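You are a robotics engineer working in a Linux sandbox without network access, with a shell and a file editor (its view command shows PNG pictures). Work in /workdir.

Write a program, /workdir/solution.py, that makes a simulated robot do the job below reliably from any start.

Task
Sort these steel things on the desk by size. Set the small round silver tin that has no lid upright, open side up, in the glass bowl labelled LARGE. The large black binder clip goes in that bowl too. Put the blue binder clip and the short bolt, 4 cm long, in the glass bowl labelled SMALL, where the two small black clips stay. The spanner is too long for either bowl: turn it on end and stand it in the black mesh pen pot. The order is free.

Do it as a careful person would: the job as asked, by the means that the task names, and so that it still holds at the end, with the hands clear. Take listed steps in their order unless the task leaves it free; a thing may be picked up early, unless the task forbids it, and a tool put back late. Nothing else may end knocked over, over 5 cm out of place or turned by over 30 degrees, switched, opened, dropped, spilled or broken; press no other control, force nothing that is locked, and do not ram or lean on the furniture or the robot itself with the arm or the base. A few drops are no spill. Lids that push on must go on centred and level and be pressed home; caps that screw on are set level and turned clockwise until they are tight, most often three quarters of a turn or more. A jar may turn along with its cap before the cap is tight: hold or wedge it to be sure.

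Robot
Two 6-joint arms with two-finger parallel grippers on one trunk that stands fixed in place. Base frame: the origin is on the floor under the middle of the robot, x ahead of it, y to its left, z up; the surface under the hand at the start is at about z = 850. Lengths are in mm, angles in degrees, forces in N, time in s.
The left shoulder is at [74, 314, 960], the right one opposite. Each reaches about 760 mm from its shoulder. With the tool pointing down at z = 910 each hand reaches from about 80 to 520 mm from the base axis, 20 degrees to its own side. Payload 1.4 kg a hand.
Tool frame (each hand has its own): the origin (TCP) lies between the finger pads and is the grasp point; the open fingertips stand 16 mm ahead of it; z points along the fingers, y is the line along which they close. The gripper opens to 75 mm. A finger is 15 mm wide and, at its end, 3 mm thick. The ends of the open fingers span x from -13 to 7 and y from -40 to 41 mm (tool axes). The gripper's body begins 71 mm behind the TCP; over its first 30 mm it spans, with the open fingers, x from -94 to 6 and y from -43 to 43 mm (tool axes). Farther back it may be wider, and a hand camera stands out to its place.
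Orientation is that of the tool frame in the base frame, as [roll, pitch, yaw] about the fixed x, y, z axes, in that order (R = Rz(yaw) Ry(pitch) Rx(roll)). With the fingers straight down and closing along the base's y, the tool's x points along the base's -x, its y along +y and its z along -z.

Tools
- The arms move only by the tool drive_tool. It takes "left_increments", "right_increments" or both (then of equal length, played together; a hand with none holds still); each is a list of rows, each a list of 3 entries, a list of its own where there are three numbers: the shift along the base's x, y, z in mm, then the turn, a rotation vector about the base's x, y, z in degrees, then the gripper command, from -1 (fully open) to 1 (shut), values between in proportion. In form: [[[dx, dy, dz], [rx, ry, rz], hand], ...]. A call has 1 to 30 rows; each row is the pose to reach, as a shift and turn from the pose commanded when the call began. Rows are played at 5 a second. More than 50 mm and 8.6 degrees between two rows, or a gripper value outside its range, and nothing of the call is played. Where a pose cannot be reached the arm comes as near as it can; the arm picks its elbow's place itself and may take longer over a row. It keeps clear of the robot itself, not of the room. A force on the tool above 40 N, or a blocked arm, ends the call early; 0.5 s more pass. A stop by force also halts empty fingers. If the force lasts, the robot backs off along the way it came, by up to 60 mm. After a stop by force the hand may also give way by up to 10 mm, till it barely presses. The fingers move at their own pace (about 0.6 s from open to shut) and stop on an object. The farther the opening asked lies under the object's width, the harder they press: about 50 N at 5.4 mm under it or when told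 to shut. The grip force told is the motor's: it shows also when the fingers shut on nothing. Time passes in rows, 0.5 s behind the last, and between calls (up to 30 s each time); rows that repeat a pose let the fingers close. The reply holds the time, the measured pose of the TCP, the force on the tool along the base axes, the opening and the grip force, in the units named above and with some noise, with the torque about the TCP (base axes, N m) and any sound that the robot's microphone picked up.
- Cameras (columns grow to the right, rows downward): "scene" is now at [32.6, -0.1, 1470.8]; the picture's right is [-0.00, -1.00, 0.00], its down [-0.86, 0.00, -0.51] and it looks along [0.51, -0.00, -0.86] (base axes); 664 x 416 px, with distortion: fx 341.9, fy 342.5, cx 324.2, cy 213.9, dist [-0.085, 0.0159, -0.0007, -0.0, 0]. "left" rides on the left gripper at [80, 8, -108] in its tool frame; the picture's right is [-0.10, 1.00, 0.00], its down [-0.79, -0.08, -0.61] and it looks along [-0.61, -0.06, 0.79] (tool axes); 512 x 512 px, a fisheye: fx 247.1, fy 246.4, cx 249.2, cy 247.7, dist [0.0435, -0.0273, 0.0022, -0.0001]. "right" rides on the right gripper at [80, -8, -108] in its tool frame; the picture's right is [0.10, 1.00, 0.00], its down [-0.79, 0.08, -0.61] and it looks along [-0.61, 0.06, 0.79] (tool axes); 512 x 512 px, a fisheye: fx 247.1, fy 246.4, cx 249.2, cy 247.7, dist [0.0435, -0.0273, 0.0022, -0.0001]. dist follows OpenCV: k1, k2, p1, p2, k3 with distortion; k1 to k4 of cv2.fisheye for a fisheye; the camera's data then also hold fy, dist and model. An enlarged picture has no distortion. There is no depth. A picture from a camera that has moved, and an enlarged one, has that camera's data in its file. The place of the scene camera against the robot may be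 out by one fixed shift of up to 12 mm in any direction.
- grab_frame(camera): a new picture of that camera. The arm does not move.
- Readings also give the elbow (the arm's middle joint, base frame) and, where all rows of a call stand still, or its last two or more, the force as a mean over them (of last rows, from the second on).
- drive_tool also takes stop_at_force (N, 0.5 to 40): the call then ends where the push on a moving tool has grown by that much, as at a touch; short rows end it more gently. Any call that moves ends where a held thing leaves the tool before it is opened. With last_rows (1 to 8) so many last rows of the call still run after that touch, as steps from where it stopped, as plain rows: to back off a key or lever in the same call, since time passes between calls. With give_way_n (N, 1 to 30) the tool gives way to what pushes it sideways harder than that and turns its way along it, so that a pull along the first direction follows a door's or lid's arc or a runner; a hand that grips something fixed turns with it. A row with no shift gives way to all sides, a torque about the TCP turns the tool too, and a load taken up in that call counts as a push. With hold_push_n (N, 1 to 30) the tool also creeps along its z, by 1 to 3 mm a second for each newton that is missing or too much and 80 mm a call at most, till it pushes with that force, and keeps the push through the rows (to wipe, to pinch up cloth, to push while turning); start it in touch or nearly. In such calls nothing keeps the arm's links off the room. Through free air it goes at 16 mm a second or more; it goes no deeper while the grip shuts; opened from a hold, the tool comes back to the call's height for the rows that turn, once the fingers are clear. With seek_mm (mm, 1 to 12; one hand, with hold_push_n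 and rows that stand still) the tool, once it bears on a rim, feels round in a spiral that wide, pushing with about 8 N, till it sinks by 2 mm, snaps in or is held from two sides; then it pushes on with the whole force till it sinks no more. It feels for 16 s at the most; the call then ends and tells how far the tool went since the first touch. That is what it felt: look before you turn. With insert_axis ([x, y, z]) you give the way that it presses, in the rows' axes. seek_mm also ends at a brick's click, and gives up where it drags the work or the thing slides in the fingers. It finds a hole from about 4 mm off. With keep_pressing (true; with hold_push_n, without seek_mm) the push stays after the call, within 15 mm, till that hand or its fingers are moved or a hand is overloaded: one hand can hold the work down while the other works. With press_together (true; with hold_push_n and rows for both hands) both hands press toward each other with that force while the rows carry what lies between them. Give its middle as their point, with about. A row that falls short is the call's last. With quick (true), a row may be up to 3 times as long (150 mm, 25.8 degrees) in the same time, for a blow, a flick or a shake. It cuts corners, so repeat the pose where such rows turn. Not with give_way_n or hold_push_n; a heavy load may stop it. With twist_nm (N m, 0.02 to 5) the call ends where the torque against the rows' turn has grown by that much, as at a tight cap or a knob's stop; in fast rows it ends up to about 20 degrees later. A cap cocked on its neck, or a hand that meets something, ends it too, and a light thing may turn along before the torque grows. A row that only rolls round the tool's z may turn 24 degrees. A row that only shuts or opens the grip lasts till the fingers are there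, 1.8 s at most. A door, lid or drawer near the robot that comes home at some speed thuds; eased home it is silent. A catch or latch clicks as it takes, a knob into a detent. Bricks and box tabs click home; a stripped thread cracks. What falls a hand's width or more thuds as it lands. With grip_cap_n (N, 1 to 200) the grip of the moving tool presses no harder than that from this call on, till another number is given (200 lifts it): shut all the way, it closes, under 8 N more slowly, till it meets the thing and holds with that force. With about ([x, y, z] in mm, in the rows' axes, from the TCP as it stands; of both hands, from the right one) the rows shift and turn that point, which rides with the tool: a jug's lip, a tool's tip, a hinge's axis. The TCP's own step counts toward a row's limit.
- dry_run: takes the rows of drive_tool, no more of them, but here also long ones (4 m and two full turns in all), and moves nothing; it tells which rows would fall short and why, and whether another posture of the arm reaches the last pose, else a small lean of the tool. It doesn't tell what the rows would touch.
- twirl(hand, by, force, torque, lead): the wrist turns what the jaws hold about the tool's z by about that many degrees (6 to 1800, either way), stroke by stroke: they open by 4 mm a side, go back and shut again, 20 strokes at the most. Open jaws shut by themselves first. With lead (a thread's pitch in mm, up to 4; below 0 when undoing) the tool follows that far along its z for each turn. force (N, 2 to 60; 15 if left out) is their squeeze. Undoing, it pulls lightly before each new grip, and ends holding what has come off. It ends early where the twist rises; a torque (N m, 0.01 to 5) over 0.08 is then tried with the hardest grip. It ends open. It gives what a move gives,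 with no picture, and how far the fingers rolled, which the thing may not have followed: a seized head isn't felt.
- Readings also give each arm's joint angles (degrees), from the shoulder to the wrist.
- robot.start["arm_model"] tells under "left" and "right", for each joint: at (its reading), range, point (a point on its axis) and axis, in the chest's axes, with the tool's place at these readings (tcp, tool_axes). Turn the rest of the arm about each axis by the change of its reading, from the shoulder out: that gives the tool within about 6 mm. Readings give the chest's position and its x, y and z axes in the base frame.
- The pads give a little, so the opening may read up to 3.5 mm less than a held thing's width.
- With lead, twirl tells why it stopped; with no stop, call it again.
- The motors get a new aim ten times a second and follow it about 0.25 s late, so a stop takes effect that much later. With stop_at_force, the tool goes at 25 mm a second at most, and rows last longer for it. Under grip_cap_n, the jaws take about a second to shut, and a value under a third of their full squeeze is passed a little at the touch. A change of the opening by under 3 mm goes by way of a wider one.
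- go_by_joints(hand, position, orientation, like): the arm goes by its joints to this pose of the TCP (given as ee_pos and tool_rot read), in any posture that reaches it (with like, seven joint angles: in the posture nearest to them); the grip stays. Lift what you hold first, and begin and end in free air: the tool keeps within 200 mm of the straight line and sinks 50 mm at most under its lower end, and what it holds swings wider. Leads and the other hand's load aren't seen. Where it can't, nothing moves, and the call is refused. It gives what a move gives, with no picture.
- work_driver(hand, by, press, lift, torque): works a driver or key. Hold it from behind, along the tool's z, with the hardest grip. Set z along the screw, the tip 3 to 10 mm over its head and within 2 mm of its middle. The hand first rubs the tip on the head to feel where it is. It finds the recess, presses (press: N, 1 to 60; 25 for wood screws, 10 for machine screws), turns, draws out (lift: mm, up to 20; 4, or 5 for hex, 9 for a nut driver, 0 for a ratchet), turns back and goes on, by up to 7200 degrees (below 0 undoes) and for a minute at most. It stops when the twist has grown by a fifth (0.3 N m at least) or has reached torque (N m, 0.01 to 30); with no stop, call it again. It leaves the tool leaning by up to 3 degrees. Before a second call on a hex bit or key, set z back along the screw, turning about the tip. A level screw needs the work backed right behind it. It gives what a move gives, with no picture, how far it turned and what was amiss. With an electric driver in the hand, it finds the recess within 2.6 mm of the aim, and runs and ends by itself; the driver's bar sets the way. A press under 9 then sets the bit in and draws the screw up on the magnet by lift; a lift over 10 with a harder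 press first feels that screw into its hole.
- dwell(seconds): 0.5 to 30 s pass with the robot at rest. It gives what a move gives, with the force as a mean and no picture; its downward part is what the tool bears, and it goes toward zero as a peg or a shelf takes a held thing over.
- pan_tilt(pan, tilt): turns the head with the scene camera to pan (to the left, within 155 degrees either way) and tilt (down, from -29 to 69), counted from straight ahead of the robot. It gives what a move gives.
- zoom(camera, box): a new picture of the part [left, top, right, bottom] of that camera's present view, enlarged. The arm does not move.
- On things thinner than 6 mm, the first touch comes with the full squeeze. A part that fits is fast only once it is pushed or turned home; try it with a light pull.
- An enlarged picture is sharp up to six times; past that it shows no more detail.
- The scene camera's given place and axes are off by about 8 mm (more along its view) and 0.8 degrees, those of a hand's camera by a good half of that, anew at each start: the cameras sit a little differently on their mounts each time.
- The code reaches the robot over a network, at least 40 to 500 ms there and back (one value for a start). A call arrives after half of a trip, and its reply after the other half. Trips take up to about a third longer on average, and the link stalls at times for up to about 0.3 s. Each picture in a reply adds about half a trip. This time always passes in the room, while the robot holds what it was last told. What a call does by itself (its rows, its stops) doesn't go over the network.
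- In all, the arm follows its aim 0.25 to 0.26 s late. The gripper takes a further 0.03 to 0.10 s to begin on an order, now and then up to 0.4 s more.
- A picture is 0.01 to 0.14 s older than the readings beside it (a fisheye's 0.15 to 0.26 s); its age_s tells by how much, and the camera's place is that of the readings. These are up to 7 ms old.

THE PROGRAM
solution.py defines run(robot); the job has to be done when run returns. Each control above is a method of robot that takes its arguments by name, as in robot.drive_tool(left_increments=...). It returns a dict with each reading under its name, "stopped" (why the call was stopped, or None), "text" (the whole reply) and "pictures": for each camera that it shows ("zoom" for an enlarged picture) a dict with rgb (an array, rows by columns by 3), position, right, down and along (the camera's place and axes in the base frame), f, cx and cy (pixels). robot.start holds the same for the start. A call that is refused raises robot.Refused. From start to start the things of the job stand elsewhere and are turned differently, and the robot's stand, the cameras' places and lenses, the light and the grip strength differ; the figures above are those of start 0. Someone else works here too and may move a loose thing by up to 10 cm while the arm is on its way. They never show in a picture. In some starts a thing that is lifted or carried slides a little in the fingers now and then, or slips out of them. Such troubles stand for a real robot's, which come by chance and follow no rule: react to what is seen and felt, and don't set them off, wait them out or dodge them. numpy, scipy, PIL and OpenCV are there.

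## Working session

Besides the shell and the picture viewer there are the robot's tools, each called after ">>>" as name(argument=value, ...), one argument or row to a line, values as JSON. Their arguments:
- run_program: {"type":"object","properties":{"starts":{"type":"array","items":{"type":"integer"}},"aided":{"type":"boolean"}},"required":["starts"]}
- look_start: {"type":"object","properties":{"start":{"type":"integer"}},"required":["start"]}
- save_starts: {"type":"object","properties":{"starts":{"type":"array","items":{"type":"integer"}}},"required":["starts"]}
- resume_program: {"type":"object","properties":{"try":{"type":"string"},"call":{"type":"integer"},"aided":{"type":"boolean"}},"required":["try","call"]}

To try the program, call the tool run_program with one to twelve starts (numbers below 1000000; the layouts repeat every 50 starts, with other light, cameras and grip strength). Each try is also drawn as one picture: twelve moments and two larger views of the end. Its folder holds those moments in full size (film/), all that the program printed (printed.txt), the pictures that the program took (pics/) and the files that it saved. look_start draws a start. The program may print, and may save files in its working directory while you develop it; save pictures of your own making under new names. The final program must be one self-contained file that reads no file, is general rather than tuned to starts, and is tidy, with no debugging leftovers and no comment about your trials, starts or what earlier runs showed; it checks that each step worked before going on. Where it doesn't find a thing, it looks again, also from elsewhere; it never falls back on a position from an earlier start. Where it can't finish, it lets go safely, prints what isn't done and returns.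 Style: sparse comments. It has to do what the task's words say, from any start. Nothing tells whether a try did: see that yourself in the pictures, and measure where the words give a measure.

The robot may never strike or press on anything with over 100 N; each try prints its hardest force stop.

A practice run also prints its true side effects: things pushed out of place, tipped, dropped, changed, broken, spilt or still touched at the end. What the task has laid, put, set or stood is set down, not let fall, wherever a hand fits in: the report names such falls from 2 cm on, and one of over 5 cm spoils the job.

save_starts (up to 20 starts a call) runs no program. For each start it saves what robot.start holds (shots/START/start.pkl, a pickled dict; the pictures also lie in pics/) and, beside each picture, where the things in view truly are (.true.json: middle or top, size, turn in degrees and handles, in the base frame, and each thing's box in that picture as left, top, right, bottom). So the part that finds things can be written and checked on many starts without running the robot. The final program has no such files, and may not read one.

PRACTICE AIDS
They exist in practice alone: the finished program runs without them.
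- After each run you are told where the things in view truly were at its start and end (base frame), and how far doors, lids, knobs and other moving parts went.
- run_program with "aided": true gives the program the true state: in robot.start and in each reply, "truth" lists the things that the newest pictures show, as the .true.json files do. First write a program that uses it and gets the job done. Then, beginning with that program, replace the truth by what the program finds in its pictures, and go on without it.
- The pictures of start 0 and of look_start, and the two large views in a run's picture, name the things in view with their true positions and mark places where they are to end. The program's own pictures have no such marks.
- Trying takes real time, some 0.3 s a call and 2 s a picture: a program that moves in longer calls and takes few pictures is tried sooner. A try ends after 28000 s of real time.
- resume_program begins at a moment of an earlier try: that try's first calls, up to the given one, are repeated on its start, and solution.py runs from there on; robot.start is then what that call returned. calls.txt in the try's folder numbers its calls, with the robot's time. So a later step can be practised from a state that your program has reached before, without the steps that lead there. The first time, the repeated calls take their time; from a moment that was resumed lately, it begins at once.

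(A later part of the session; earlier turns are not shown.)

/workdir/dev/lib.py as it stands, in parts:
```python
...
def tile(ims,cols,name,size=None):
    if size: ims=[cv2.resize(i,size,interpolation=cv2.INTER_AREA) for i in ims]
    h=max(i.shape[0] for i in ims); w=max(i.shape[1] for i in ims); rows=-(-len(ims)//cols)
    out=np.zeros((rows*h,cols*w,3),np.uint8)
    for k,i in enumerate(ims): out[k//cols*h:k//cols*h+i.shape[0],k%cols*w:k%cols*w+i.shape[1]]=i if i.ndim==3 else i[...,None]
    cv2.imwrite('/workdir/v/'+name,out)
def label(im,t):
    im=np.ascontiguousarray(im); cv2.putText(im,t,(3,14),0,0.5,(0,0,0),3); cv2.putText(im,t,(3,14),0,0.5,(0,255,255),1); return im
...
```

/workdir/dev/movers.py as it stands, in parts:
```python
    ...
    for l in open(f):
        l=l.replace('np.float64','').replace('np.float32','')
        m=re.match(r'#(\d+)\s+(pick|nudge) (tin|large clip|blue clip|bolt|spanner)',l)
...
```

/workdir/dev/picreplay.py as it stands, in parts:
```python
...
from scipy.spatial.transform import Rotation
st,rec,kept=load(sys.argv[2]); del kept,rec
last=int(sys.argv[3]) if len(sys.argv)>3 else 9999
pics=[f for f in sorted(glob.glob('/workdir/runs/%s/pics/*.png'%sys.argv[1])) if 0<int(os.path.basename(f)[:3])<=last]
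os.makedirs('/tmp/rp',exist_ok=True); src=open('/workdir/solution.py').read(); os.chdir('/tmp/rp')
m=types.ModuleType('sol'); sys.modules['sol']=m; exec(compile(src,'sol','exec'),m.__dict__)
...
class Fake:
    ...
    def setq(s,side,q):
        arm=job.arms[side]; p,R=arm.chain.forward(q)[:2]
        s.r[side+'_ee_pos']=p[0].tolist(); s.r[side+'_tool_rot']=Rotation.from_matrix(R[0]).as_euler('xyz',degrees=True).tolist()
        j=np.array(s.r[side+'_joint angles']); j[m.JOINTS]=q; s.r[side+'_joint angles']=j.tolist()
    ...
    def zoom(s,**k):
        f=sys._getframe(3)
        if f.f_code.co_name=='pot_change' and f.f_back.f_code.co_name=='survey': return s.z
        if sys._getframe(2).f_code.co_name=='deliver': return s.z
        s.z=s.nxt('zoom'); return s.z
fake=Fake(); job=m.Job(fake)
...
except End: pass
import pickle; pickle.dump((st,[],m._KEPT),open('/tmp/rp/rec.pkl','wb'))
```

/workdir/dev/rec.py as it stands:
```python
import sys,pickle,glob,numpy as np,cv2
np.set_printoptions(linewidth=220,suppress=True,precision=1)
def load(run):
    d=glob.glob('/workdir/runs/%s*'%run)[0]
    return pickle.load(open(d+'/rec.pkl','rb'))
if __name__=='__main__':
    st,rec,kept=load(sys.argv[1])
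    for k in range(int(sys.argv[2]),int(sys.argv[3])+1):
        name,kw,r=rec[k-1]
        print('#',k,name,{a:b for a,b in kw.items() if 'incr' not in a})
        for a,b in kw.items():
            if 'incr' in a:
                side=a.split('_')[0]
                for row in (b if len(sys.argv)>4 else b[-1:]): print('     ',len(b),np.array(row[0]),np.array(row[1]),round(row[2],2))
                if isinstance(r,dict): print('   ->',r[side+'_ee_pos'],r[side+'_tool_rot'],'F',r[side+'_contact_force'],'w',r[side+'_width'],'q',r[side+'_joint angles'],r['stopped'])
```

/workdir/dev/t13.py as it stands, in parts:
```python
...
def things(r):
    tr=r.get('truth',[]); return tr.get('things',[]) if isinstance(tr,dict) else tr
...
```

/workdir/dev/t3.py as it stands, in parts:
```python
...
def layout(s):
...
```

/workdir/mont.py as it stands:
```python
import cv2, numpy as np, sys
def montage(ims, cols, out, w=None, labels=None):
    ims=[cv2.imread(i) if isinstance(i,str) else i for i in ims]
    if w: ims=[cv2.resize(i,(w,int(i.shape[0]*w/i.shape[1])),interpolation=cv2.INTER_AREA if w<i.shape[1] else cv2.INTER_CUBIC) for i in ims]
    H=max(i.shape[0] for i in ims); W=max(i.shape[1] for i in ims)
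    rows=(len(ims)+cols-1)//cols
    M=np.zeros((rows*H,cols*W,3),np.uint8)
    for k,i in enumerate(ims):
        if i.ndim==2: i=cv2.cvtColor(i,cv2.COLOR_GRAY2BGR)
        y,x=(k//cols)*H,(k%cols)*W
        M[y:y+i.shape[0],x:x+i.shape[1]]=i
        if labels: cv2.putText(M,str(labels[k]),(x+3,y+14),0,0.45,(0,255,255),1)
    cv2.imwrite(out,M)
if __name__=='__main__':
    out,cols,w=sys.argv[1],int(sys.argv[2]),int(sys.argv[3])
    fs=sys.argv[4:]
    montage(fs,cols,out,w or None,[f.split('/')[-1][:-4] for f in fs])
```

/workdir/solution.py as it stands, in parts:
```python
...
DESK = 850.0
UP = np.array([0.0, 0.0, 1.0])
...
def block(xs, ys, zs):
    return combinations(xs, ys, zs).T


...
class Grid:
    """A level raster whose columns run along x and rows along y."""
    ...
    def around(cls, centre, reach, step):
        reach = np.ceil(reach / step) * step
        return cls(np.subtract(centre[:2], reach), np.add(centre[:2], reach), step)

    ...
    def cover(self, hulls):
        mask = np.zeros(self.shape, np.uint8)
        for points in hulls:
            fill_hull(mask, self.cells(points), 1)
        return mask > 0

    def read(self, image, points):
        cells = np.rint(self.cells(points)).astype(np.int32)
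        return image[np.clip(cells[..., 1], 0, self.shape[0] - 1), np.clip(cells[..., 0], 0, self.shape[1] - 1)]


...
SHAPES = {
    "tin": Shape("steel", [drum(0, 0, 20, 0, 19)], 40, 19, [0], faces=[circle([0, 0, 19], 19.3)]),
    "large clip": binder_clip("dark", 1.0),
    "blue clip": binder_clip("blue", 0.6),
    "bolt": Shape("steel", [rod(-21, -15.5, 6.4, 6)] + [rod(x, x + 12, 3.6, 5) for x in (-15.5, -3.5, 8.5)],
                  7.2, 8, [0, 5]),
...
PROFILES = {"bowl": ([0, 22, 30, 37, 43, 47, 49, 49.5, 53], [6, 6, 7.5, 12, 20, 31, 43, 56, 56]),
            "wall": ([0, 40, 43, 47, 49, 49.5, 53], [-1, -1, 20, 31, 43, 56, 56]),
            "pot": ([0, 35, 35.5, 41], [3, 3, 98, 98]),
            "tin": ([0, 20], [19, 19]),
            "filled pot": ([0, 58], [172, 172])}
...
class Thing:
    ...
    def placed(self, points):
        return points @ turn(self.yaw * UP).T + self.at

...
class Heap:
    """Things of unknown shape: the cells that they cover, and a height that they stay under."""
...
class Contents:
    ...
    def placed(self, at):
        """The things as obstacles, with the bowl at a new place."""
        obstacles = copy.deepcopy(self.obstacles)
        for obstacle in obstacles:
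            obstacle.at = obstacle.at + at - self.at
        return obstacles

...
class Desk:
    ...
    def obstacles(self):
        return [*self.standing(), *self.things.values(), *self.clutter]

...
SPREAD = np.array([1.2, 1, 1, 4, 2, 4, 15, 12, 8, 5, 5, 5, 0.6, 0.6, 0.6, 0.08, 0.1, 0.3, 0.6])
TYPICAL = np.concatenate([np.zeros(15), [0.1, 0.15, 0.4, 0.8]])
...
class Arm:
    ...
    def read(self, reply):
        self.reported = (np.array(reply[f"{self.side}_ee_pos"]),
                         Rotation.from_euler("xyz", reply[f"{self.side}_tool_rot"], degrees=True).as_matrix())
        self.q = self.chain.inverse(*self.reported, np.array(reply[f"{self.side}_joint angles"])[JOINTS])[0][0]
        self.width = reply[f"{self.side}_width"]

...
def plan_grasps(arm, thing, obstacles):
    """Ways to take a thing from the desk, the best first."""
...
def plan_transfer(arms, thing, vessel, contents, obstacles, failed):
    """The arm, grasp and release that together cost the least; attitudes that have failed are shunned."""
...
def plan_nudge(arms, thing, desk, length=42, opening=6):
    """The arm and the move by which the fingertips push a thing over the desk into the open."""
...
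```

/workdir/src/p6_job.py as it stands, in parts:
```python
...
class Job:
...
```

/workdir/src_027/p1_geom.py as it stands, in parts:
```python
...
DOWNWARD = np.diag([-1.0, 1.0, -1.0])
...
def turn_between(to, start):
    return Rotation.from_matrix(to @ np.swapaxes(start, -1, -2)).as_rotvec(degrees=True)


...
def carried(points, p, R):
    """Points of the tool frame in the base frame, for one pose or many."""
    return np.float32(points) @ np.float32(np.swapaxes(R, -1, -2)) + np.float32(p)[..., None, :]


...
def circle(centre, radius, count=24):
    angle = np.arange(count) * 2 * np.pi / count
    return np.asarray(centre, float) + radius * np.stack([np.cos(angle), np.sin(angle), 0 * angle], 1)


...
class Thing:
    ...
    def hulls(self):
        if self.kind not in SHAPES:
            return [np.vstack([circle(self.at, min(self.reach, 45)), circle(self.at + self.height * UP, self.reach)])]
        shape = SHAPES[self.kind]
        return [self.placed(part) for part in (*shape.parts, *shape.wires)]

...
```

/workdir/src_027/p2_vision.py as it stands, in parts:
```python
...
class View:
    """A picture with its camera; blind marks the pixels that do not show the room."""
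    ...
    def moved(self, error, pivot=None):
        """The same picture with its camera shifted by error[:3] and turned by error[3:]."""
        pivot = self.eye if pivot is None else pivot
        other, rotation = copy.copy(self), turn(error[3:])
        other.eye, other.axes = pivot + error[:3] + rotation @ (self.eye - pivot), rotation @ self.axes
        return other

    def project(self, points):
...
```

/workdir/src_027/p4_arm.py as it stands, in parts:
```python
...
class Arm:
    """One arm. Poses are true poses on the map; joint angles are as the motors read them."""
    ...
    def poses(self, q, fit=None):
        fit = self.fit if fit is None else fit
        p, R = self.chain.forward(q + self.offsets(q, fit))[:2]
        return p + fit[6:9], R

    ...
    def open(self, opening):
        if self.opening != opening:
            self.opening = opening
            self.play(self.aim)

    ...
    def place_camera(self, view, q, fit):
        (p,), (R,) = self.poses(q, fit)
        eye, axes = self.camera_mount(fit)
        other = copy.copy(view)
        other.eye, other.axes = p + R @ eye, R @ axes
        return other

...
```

View /workdir/v/a.png

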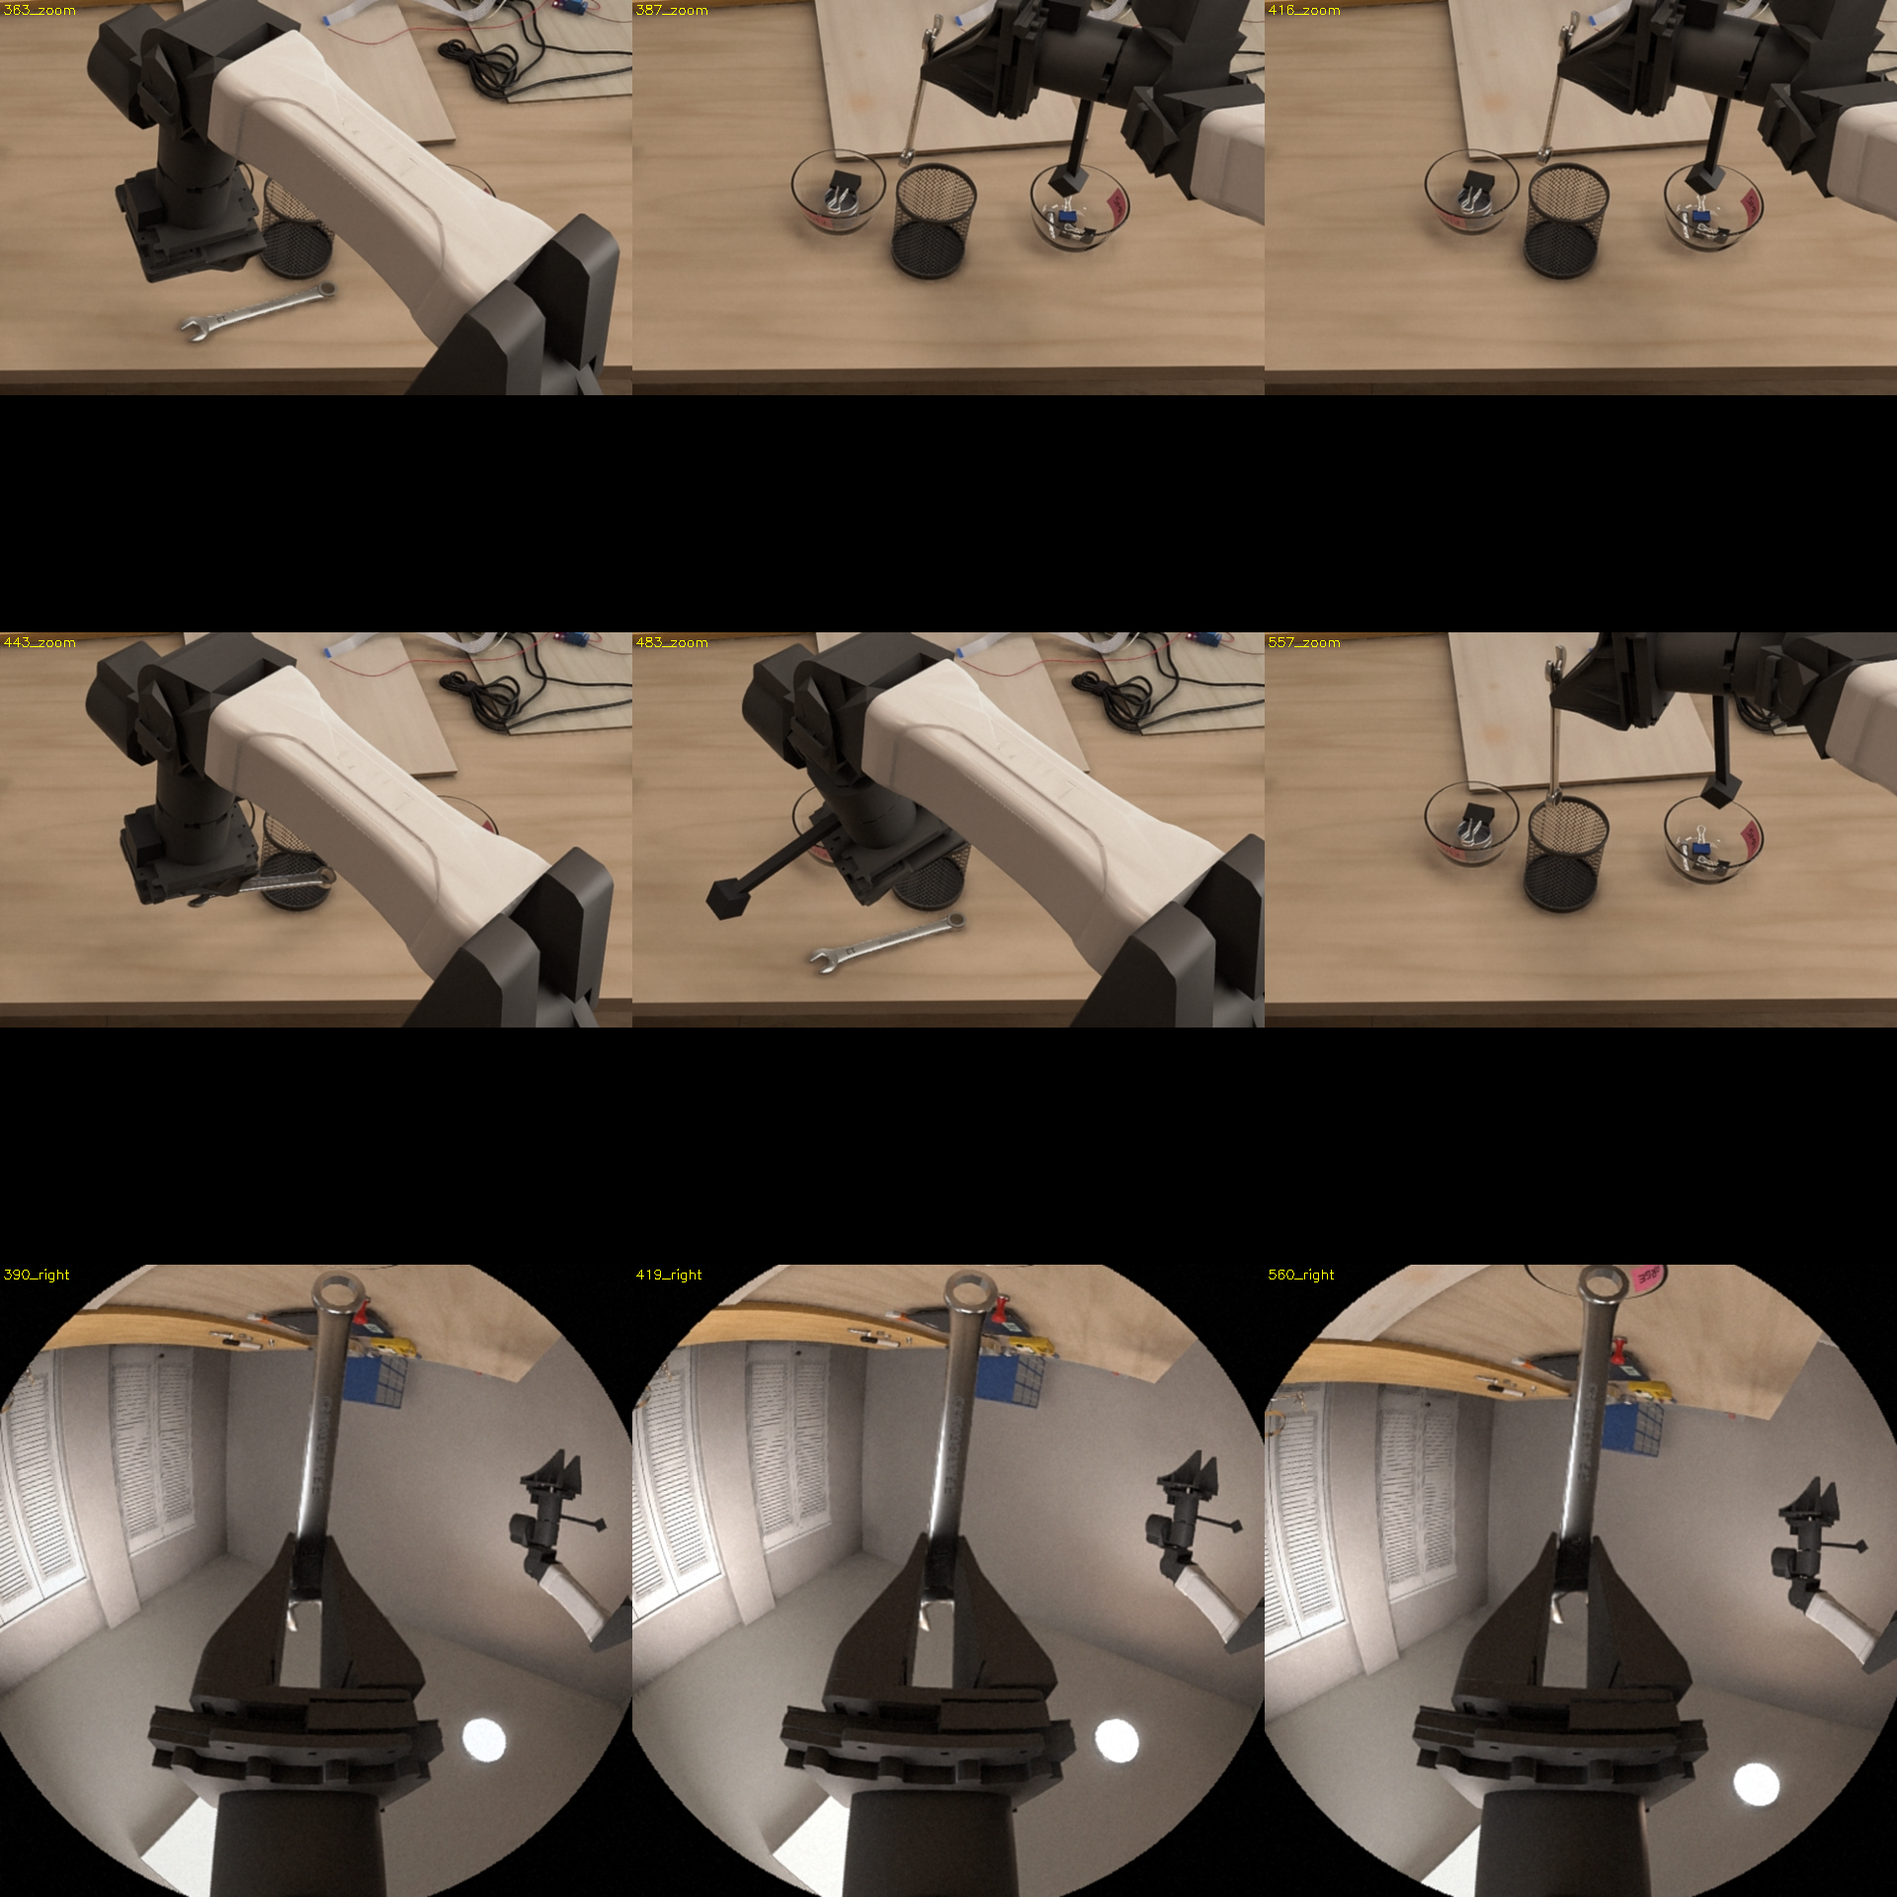

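```bash
cd /workdir; cat > dev/hook_ov.py <<'EOF'
_shut=m.Arm.shut; _reach=m.Job.reach
def reach(s,kind):
    arm,move=_reach(s,kind); fake.w=move.load.width-1; return arm,move
m.Job.reach=reach
_dt=Fake.drive_tool
def dt(s,**k):
    side='left' if 'left_increments' in k else 'right'; arm=job.arms[side]
    q=sys._getframe(1).f_locals['part'][-1]; s.setq(side,q); s.r[side+'_width']=arm.opening or fake.w; return s.r
Fake.drive_tool=dt
_pic=m.Arm.picture
def picture(s):
    v=_pic(s); s.lastview=v; return v
m.Arm.picture=picture
ims=[]
def draw(view,hulls,pts=()):
    im=np.ascontiguousarray(np.uint8(view.rgb)[...,::-1]); im=cv2.resize(im,None,fx=2,fy=2,interpolation=cv2.INTER_CUBIC)
    for h in hulls:
        c=(view.project(h)+.5)*2-.5; cv2.polylines(im,[cv2.convexHull(np.round(c*16).astype(np.int32))],True,(0,255,0),1,cv2.LINE_AA,4)
    return im
_cv=m.Job.check_vessels
def cv_(s,arm):
    _cv(s,arm)
    if arm.load is not None and arm.load.kind=='spanner':
        q=arm.lastview.q; scene=m.View(fake.z['pictures']['zoom']).moved(s.desk.error); pot=s.desk.vessels['pot']
        (p,),(R,)=arm.poses(q); print('foot',(p+R@arm.load.foot-pot.at).round(1),'planned',(lambda p,R:(p[0]+R[0]@arm.load.foot-pot.at).round(1))(*arm.poses(arm.q)))
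        ims.append(draw(scene,arm.hulls(q)+[m.circle(pot.at+95*m.UP,38)])); ims.append(draw(arm.place_camera(arm.lastview,q,arm.fit),arm.hulls(q)))
        sys.path.insert(0,'/workdir'); from mont import montage; montage(ims,2,'/workdir/v/a.png')
m.Job.check_vessels=cv_
EOF
python3 dev/picreplay.py 027_start44 028_start44 391 hook_ov.py; grep -v -e search -e '   lower' -e ' near' -e ' vessel' /tmp/rp/dev.txt | sed "s/np.float64//g; s/'//g" | cut -c1-220 | tail -22
```

```text
foot [  5.9  11.4 120.5] planned [  6.1  10.5 121.9]
#0    inspect right 0.12 304.0
#0    sign bolt 2781.0
#0    empty 0
#0  survey {left: [593.0, -4.0], right: [567.0, -263.0], pot: [538.0, -102.0]} {spanner: ([460.0, -59.0], 108, 0.61)}
#0  pick spanner right c1 ypr(108 -0 0) o41 -> c0 ypr(60 85 -0) o45 gap22
#0  pic 362_right.png
#0    look right 0.88 [0.5 0.8 0.8] [0.1 0.2 0.1]
#0          refit 17 33 [-0.2 -0.3  0.  -0.  -1.   1.1 -5.9  0.1  7.3 -2.7 -0.1  3.6  0.   0.2  0.1  0.1  0.1  0.5  0.4]
#0          rest [ 0.3 -0.1  0.3]
#0  pic 366_right.png
#0    look right 0.85 [ 0.9  2.2 -0.9] [0.5 0.6 0.1]
#0          refit 18 43 [-0.2  0.1 -0.1 -0.1 -1.   1.  -6.4  0.2  6.3 -2.9 -0.1  3.8  0.   0.2  0.2  0.   0.1  0.6  0.4]
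#0          rest [0.2 1.9 0.3]
#0    seen [-2.  2.] -0.4 0.72 1.0
#0    down -9.6 [-0.  -0.  -9.6] [-0.   0.1 -0. ]
#0    width 11.6
#0  pic 386_right.png
#0    look right 0.0 [0. 0. 0.] [0. 0. 0.]
#0  pic 390_right.png
#0    look right 0.0 [0. 0. 0.] [0. 0. 0.]
#0    rim pot [0. 0.] 0.0 0.0
#0    set c0 ypr(60 85 -0) o45 gap22 -11.7 [  0.    0.  -11.7] [-0.  0.  0.] 11.6
numpy/_core/fromnumeric.py:3860: RuntimeWarning: Mean of empty slice.
  return _methods._mean(a, axis=axis, dtype=dtype,
numpy/_core/_methods.py:136: RuntimeWarning: invalid value encountered in divide
  ret = um.true_divide(
```

View /workdir/v/a.png

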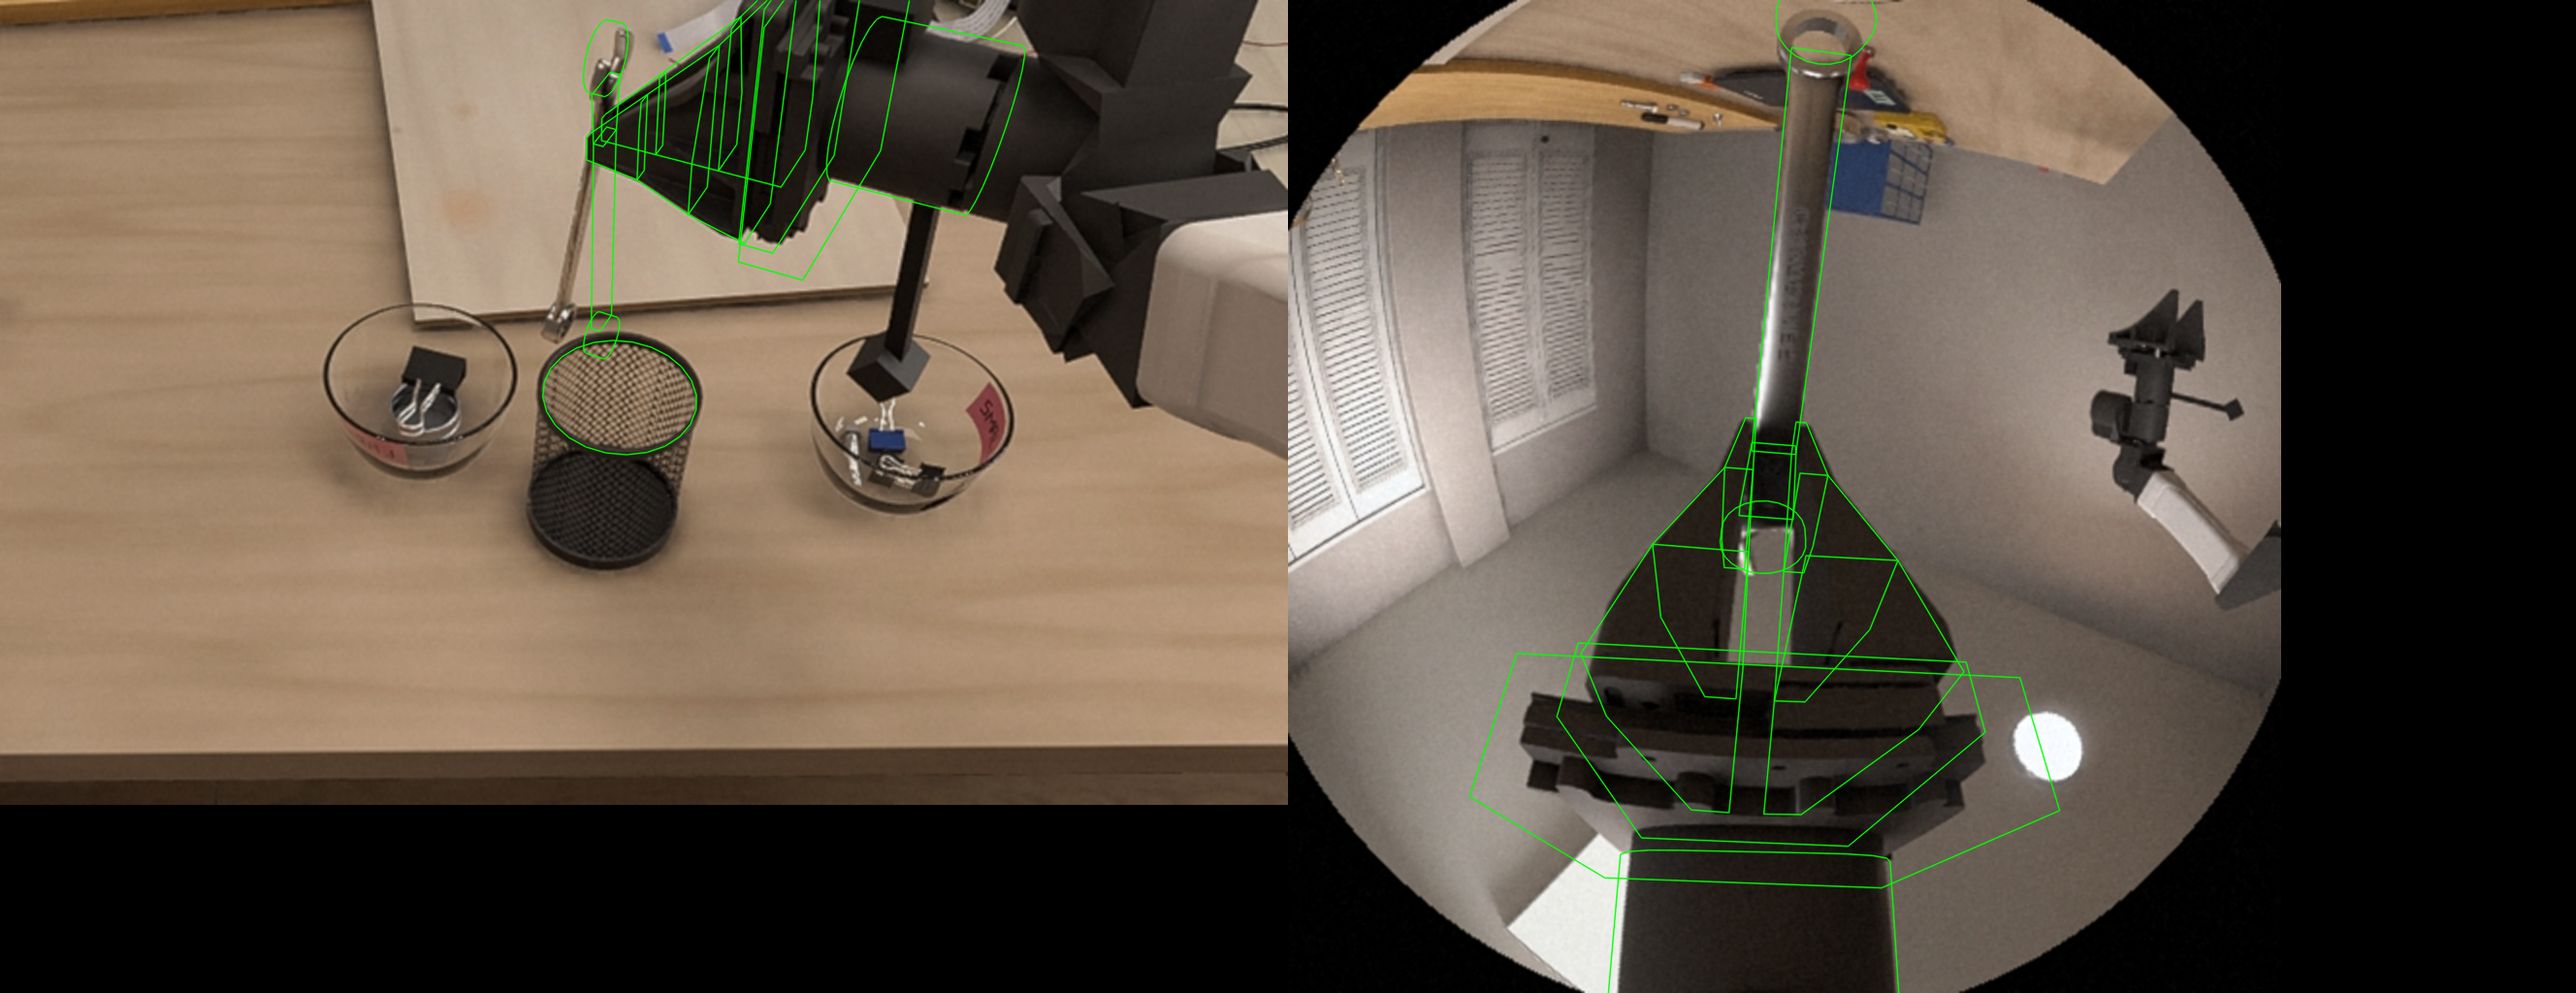

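```bash
cd /workdir; cat > dev/att.py <<'EOF'
from lib import *
import json
run=sys.argv[1]; s=int(run.split('start')[1])%50
st=pickle.load(open(f'shots/{s}/start.pkl','rb'))
for f in sys.argv[2:]:
    side=f.split('_')[1]; d=json.load(open(f'runs/{run}/pics/{f}.json')); c=st['pictures'][side]
    ax=lambda d:np.column_stack([d['right'],d['down'],d['along']])
    R0=Rotation.from_euler('xyz',st[side+'_tool_rot'],degrees=True).as_matrix(); M=R0.T@ax(c); R=ax(d)@M.T
    a=Rotation.from_matrix(R@DOWNWARD).as_euler('ZXY',degrees=True); print(f,'ypr',round(a[0],1),round(-a[2],1),round(a[1],1),d['position'])
EOF
python3 dev/att.py 027_start44 366_right 390_right 419_right 446_right 486_right 527_right 560_right; python3 dev/att.py 027_start47 089_left 101_left 113_left; grep -h -A6 "pick spanner" runs/0{2,19}*/dev.txt | grep -e "pick spanner" | awk '{print $6,$7,$8}' | awk '{print $2}' | sort | uniq -c
```

```text
366_right ypr 110.2 -0.7 -1.9 [490.0, -91.4, 1018.0]
390_right ypr 59.4 85.3 -1.8 [503.8, -193.6, 1024.7]
419_right ypr 59.0 85.6 -2.0 [505.8, -193.0, 1026.8]
446_right ypr 109.5 -0.3 -2.4 [486.7, -91.8, 1019.9]
486_right ypr -63.0 24.9 6.2 [388.2, 84.2, 977.7]
527_right ypr 151.2 -13.2 -2.8 [566.8, -43.3, 1066.5]
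560_right ypr 59.6 74.7 -1.9 [499.7, -199.1, 1056.2]
089_left ypr -44.6 38.8 -1.6 [538.9, 377.3, 974.8]
101_left ypr -29.9 37.2 -1.2 [510.9, 357.0, 981.4]
113_left ypr -15.1 36.7 -0.4 [494.4, 319.0, 977.9]
      2 -0
      4 -10
      2 16
      2 24
     22 8
```

```bash
cd /workdir; mkdir -p dev/held; cp solution.py dev/sol_028.py; python3 - <<'EOF'
s=open('dev/picreplay.py').read()
s=s.replace("st,rec,kept=load(sys.argv[2]); del kept,rec","import pickle; st=pickle.load(open('/workdir/shots/%d/start.pkl'%(int(sys.argv[1].split('start')[1])%50),'rb')) if sys.argv[2]=='-' else load(sys.argv[2])[0]")
s=s.replace("os.makedirs('/tmp/rp',exist_ok=True); src=open('/workdir/solution.py').read(); os.chdir('/tmp/rp')","D='/tmp/rp_'+sys.argv[1]; os.makedirs(D,exist_ok=True); src=open(os.environ.get('SOL','/workdir/solution.py')).read(); os.chdir(D)")
s=s.replace("import pickle; pickle.dump((st,[],m._KEPT),open('/tmp/rp/rec.pkl','wb'))","")
open('dev/picreplay.py','w').write(s)
EOF
cat > dev/hook_held.py <<'EOF'
_reach=m.Job.reach
def reach(s,kind):
    arm,move=_reach(s,kind); fake.w=move.load.width-1; return arm,move
m.Job.reach=reach
def dt(s,**k):
    side='left' if 'left_increments' in k else 'right'; arm=job.arms[side]
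    q=sys._getframe(1).f_locals['part'][-1]; s.setq(side,q); s.r[side+'_width']=arm.opening or fake.w; return s.r
Fake.drive_tool=dt
_pic=m.Arm.picture
def picture(s):
    v=_pic(s); s.lastview=v; return v
m.Arm.picture=picture
_cv=m.Job.check_vessels; cnt=[0]
def cv_(s,arm):
    _cv(s,arm)
    if arm.load is not None:
        import pickle
        q=arm.lastview.q; scene=m.View(fake.z['pictures']['zoom']).moved(s.desk.error); (p,),(R,)=arm.poses(q); cnt[0]+=1
        pickle.dump(dict(scene=vars(scene),hand=vars(arm.place_camera(arm.lastview,q,arm.fit)),p=p,R=R,load=vars(arm.load),vessels={k:v.at for k,v in s.desk.vessels.items()},width=arm.width),
            open('/workdir/dev/held/%s_%d_%s.pkl'%(sys.argv[1],cnt[0],arm.load.kind.replace(' ','')),'wb'))
m.Job.check_vessels=cv_
EOF
cat > dev/stress2.py <<'EOF'
"""stress2 N LAYOUTS...: shifts one thing as the mover might and plans the transfers that it bears on"""
from t3 import *
N=int(sys.argv[1]); GAP=15
JOB=(('tin','left'),('large clip','left'),('blue clip','right'),('bolt','right'),('spanner','pot'))
def outline(t):
    return circle(t.at,t.reach,36) if t.kind in ('bowl','pot','tin') else t.placed(SHAPES[t.kind].points)*[1,1,0]+DESK*UP
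def apart(a,b): return np.linalg.norm(outline(a)[:,None]-outline(b)[None],axis=2).min() if np.linalg.norm(a.at-b.at)>max(a.reach*(a.kind in PROFILES),b.reach*(b.kind in PROFILES)) else -1
WHO=['tin','left','right','pot','tin','large clip','blue clip','bolt','spanner','left']
def case(s,n):
    L=layout(s)
    if L is None: return None
    d,arms=L; rng=np.random.default_rng([s,n,7]); al={**d.vessels,**d.things}; d.whole=d.view
    front=min(outline(t)[:,0].min() for t in al.values())-20; d.edge=(front,0.0)
    k=WHO[n%len(WHO)]
    if k not in al: return None
    for _ in range(200):
        t=al[k]; old=t.at.copy(); a=rng.uniform(0,6.283); t.at=old+rng.uniform(50,100)*np.array([np.cos(a),np.sin(a),0])
        if front+10<outline(t)[:,0].min() and all(apart(t,o)>GAP for o in al.values() if o is not t): break
        t.at=old
    for arm in arms: arm.fit=TYPICAL+rng.normal(size=19)*SPREAD*0.5*(np.arange(19)<6)
    return d,arms,k,t,rng
def run_case(s,n):
    c=case(s,n)
    if c is None: return
    d,arms,k,t,rng=c; inside={'left':[],'right':[],'pot':[]}
    b=d.vessels['right']; g=Grid.around(b.at,60,.5)
    inside['right'].append(Heap(g,g.cover([Thing('tin',b.at,rng.uniform(0,360)).placed(block((6,28),(-17,17),[0]))]),17))
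    out=[]; need={kk for kk,v in JOB if kk in d.things and (kk==k or v==k or np.linalg.norm(d.things[kk].at-t.at)<120+t.reach*.6 or np.linalg.norm(d.vessels[v].at-t.at)<150 and k=='pot')}
    if 'large clip' in need: need.add('tin')
    for kk,v in JOB:
        if kk not in d.things: continue
        th=d.things[kk]
        if kk in need:
            t0=time.time(); plan=None
            for A in ([arms if v=='pot' else [arms[v=='right']]]+[arms]):
                plan=plan or plan_transfer(A,th,d.vessels[v],inside[v],d.obstacles(),[])
            if plan is None:
                why='release' if any(plan_grasps(a,th,d.obstacles()) for a in arms) else 'grasp'
                out.append('%s FAIL(%s%s)'%(kk,why,',nudge' if why=='grasp' and plan_nudge(arms,th,d) else '')); continue
            arm,g_,r=plan; out.append('%s %d+%d'%(kk[:5],g_.cost,r.cost)+('(f%d)'%r.info[0] if hasattr(r,'info') and r.info[0]>19 else '')+(' t%d'%(time.time()-t0) if time.time()-t0>12 else ''))
            c=r.p+r.R@g_.load.centre; ax=r.R@g_.load.axes[:,0]
            inside[v].append(Thing(kk,[c[0],c[1],856],np.degrees(np.arctan2(ax[1],ax[0]))))
        del d.things[kk]
    print(s,n,k,t.at[:2].astype(int),'|',' | '.join(out),flush=True)
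if __name__=='__main__':
    for s in map(int,sys.argv[2:]):
        for n in range(N): run_case(s,n)
EOF
export OMP_NUM_THREADS=1 OPENBLAS_NUM_THREADS=1
nohup python3 dev/stress2.py 6 $(seq 0 49) > v/stress_a.txt 2>&1 &
nohup bash -c 'for r in runs/027_start* runs/023_start*; do SOL=/workdir/dev/sol_028.py python3 dev/picreplay.py $(basename $r) - 9999 hook_held.py; done' > v/held.txt 2>&1 &
sleep 240; cat v/stress_a.txt | tail -40; cat v/held.txt; ls dev/held
```

```text
0 4 tin [478 286] | tin 0+9 | large 7+32
0 5 large clip [430 174] | tin 0+9 | large 6+42 | spann 0+0
1 0 tin [492 362] | tin 0+11
1 1 left [601 122] | tin 5+47 | large 14+83
1 2 right [ 610 -267] | blue  0+22 | bolt 0+30
1 3 pot [619 -79] | bolt 0+6 | spann 0+0
1 4 tin [553 349] | tin 0+9
1 5 large clip [403 165] | tin 0+11 | large 7+41
2 0 tin [508 300] | tin 5+49 | large 2+70(f23)
2 1 left [578  73] | tin 5+21 | large 2+63 | spann 10+0
2 2 right [ 569 -315] | blue  0+7 | bolt 0+25
2 3 pot [556   7] | tin 5+58(f20) | large 0+117(f20) | spann 10+8
2 4 tin [509 311] | tin 12+51 | large 2+70(f23)
2 5 large clip [638 257] | tin 5+40 | large 7+66(f22)
3 0 tin [476 316] | tin 5+21
3 1 left [668 159] | tin 12+62 | large 8+89(f30)
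3 2 right [ 532 -296] | blue  0+12 | bolt 0+17
3 3 pot [584 -76] | bolt 0+7 | spann 0+0
3 4 tin [581 392] | tin 0+23
3 5 large clip [459 244] | tin 5+21 | large 3+58
4 0 tin [495 332] | tin 12+51
4 1 left [676 236] | tin 12+55 | large 2+99(f33)
4 2 right [ 587 -191] | blue  1+20 | bolt 2+32
4 3 pot [635 -62] | spann 3+0
4 4 tin [547 303] | tin 12+51 | large 7+74(f22)
4 5 large clip [542 271] | tin 5+59(f20) | large 26+91(f19)
5 0 tin [441 355] | tin 0+14
5 1 left [588  98] | tin 5+21 | large 5+55
5 2 right [ 563 -216] | blue  0+12 | bolt 1+24
5 3 pot [640  18] | tin 0+14 | large 2+46(f19) | spann 0+0
5 4 tin [532 336] | tin 0+11
5 5 large clip [476 247] | tin 0+9 | large 3+36
6 0 tin [429 276] | tin 0+14
6 1 left [665 133] | tin 12+66 | large 11+94(f29)
6 2 right [ 676 -220] | blue  3+29 | bolt 3+44
6 3 pot [577 -87] | tin 5+20 | large 25+67(f22) | blue  2+10 | bolt 0+45 | spann 1+21
6 4 tin [549 249] | tin 0+16
6 5 large clip [538 -84] | tin 0+25 | large 28+76(f23) | bolt 0+7 | spann 0+0
7 0 tin [487 522] | tin 0+9
7 1 left [633 297] | tin 5+40 | large 5+67(f23)
027_start38_1_tin.pkl
027_start38_2_largeclip.pkl
027_start38_3_blueclip.pkl
027_start38_4_bolt.pkl
027_start38_5_spanner.pkl
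027_start39_1_tin.pkl
027_start39_2_largeclip.pkl
027_start39_3_blueclip.pkl
027_start39_4_bolt.pkl
027_start39_5_spanner.pkl
027_start40_1_tin.pkl
027_start40_2_largeclip.pkl
027_start40_3_blueclip.pkl
027_start40_4_bolt.pkl
027_start40_5_spanner.pkl
027_start41_1_tin.pkl
```

```bash
cd /workdir; sleep 560; wc -l v/stress_a.txt; grep FAIL v/stress_a.txt; cat v/held.txt | grep -v -i warn; ls dev/held | grep -c spanner
```

```text
157 v/stress_a.txt
  return _methods._mean(a, axis=axis, dtype=dtype,
  ret = um.true_divide(
  return _methods._mean(a, axis=axis, dtype=dtype,
  ret = um.true_divide(
Looking again: the spanner was not seen in its place.
diverged /workdir/runs/027_start44/pics/415_right.png zoom
diverged /workdir/runs/027_start47/pics/139_zoom.png left
Looking again: the rim of a pot is not where it was.
  return _methods._mean(a, axis=axis, dtype=dtype,
  ret = um.true_divide(
11
```

```bash
cd /workdir; pgrep -af "dev/" | cut -c1-120; wc -l v/stress_a.txt; grep FAIL v/stress_a.txt; grep -v -i -e warn -e _methods -e true_div v/held.txt; ls dev/held | grep -c spanner; diff -q src src_027
```

```text
444 bash /dev/fd/3
11133 bash -c for r in runs/027_start* runs/023_start*; do SOL=/workdir/dev/sol_028.py python3 dev/picreplay.py $(basena
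11345 bash /dev/fd/3
11346 bash /dev/fd/3
205 v/stress_a.txt
Looking again: the spanner was not seen in its place.
diverged /workdir/runs/027_start44/pics/415_right.png zoom
diverged /workdir/runs/027_start47/pics/139_zoom.png left
Looking again: the rim of a pot is not where it was.
diverged /workdir/runs/023_start28/pics/379_zoom.png left
Looking again: the bolt is not where it was.
diverged /workdir/runs/023_start29/pics/374_right.png zoom
13
```

```bash
cd /workdir; cat > dev/sw.py <<'EOF'
from lib import *
import json,os
def obj(cls,d):
    o=cls.__new__(cls); o.__dict__.update(d); return o
def pic(f):
    d=json.load(open(f[:-3]+'json')); d['rgb']=cv2.imread(f)[...,::-1].copy(); return d
def cases():
    for f in sorted(glob.glob('/workdir/dev/held/*spanner.pkl')):
        d=pickle.load(open(f,'rb')); run='_'.join(os.path.basename(f).split('_')[:2]); scene=obj(View,d['scene'])
        zs=sorted(glob.glob(f'/workdir/runs/{run}/pics/*zoom.png'))
        k=[i for i in range(len(zs))[::-1] if abs(json.load(open(zs[i][:-3]+'json'))['f']-scene.focal[0])<1e-3 and np.array_equal(cv2.imread(zs[i])[...,::-1],scene.rgb)][0]
        raw=View(pic(zs[k])); err=np.append(scene.eye-raw.eye,turn_between(scene.axes,raw.axes))
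        fs=[json.load(open(z[:-3]+'json'))['f'] for z in zs]; j=[i for i in range(k) if fs[i]>1500][-1]
        yield os.path.basename(f)[:-12],d,scene,View(pic(zs[j])).moved(err),obj(Load,d['load'])
def draw(view,hulls,z=1):
    im=np.ascontiguousarray(np.uint8(view.rgb)[...,::-1]); im=cv2.resize(im,None,fx=z,fy=z,interpolation=cv2.INTER_CUBIC)
    for h in hulls:
        c=(view.project(h)+.5)*z-.5; cv2.polylines(im,[cv2.convexHull(np.round(c*16).astype(np.int32))],True,(0,255,0),1,cv2.LINE_AA,4)
    return im
if __name__=='__main__':
    ims=[]
    for name,d,scene,empty,load in cases():
        im=draw(scene,[carried(h,d['p'],d['R']) for h in load.hulls],2); c=(scene.project(d['p']+d['R']@load.centre)*2).astype(int)
        im=cv2.copyMakeBorder(im,300,300,300,300,0); ims.append(label(im[c[1]+300-160:c[1]+300+240,c[0]+300-130:c[0]+300+130],name)); print(name,scene.focal,empty.focal,empty.rgb.shape)
    tile(ims,7,'a.png')
EOF
python3 dev/sw.py | tail -3
```

```text
027_start46_5 [770.5 770.5] [1645.3 1645.3] (415, 664, 3)
027_start48_5 [768.7 768.7] [1630.3 1630.3] (415, 664, 3)
027_start49_5 [771.3 771.3] [1644. 1644.] (415, 664, 3)
```

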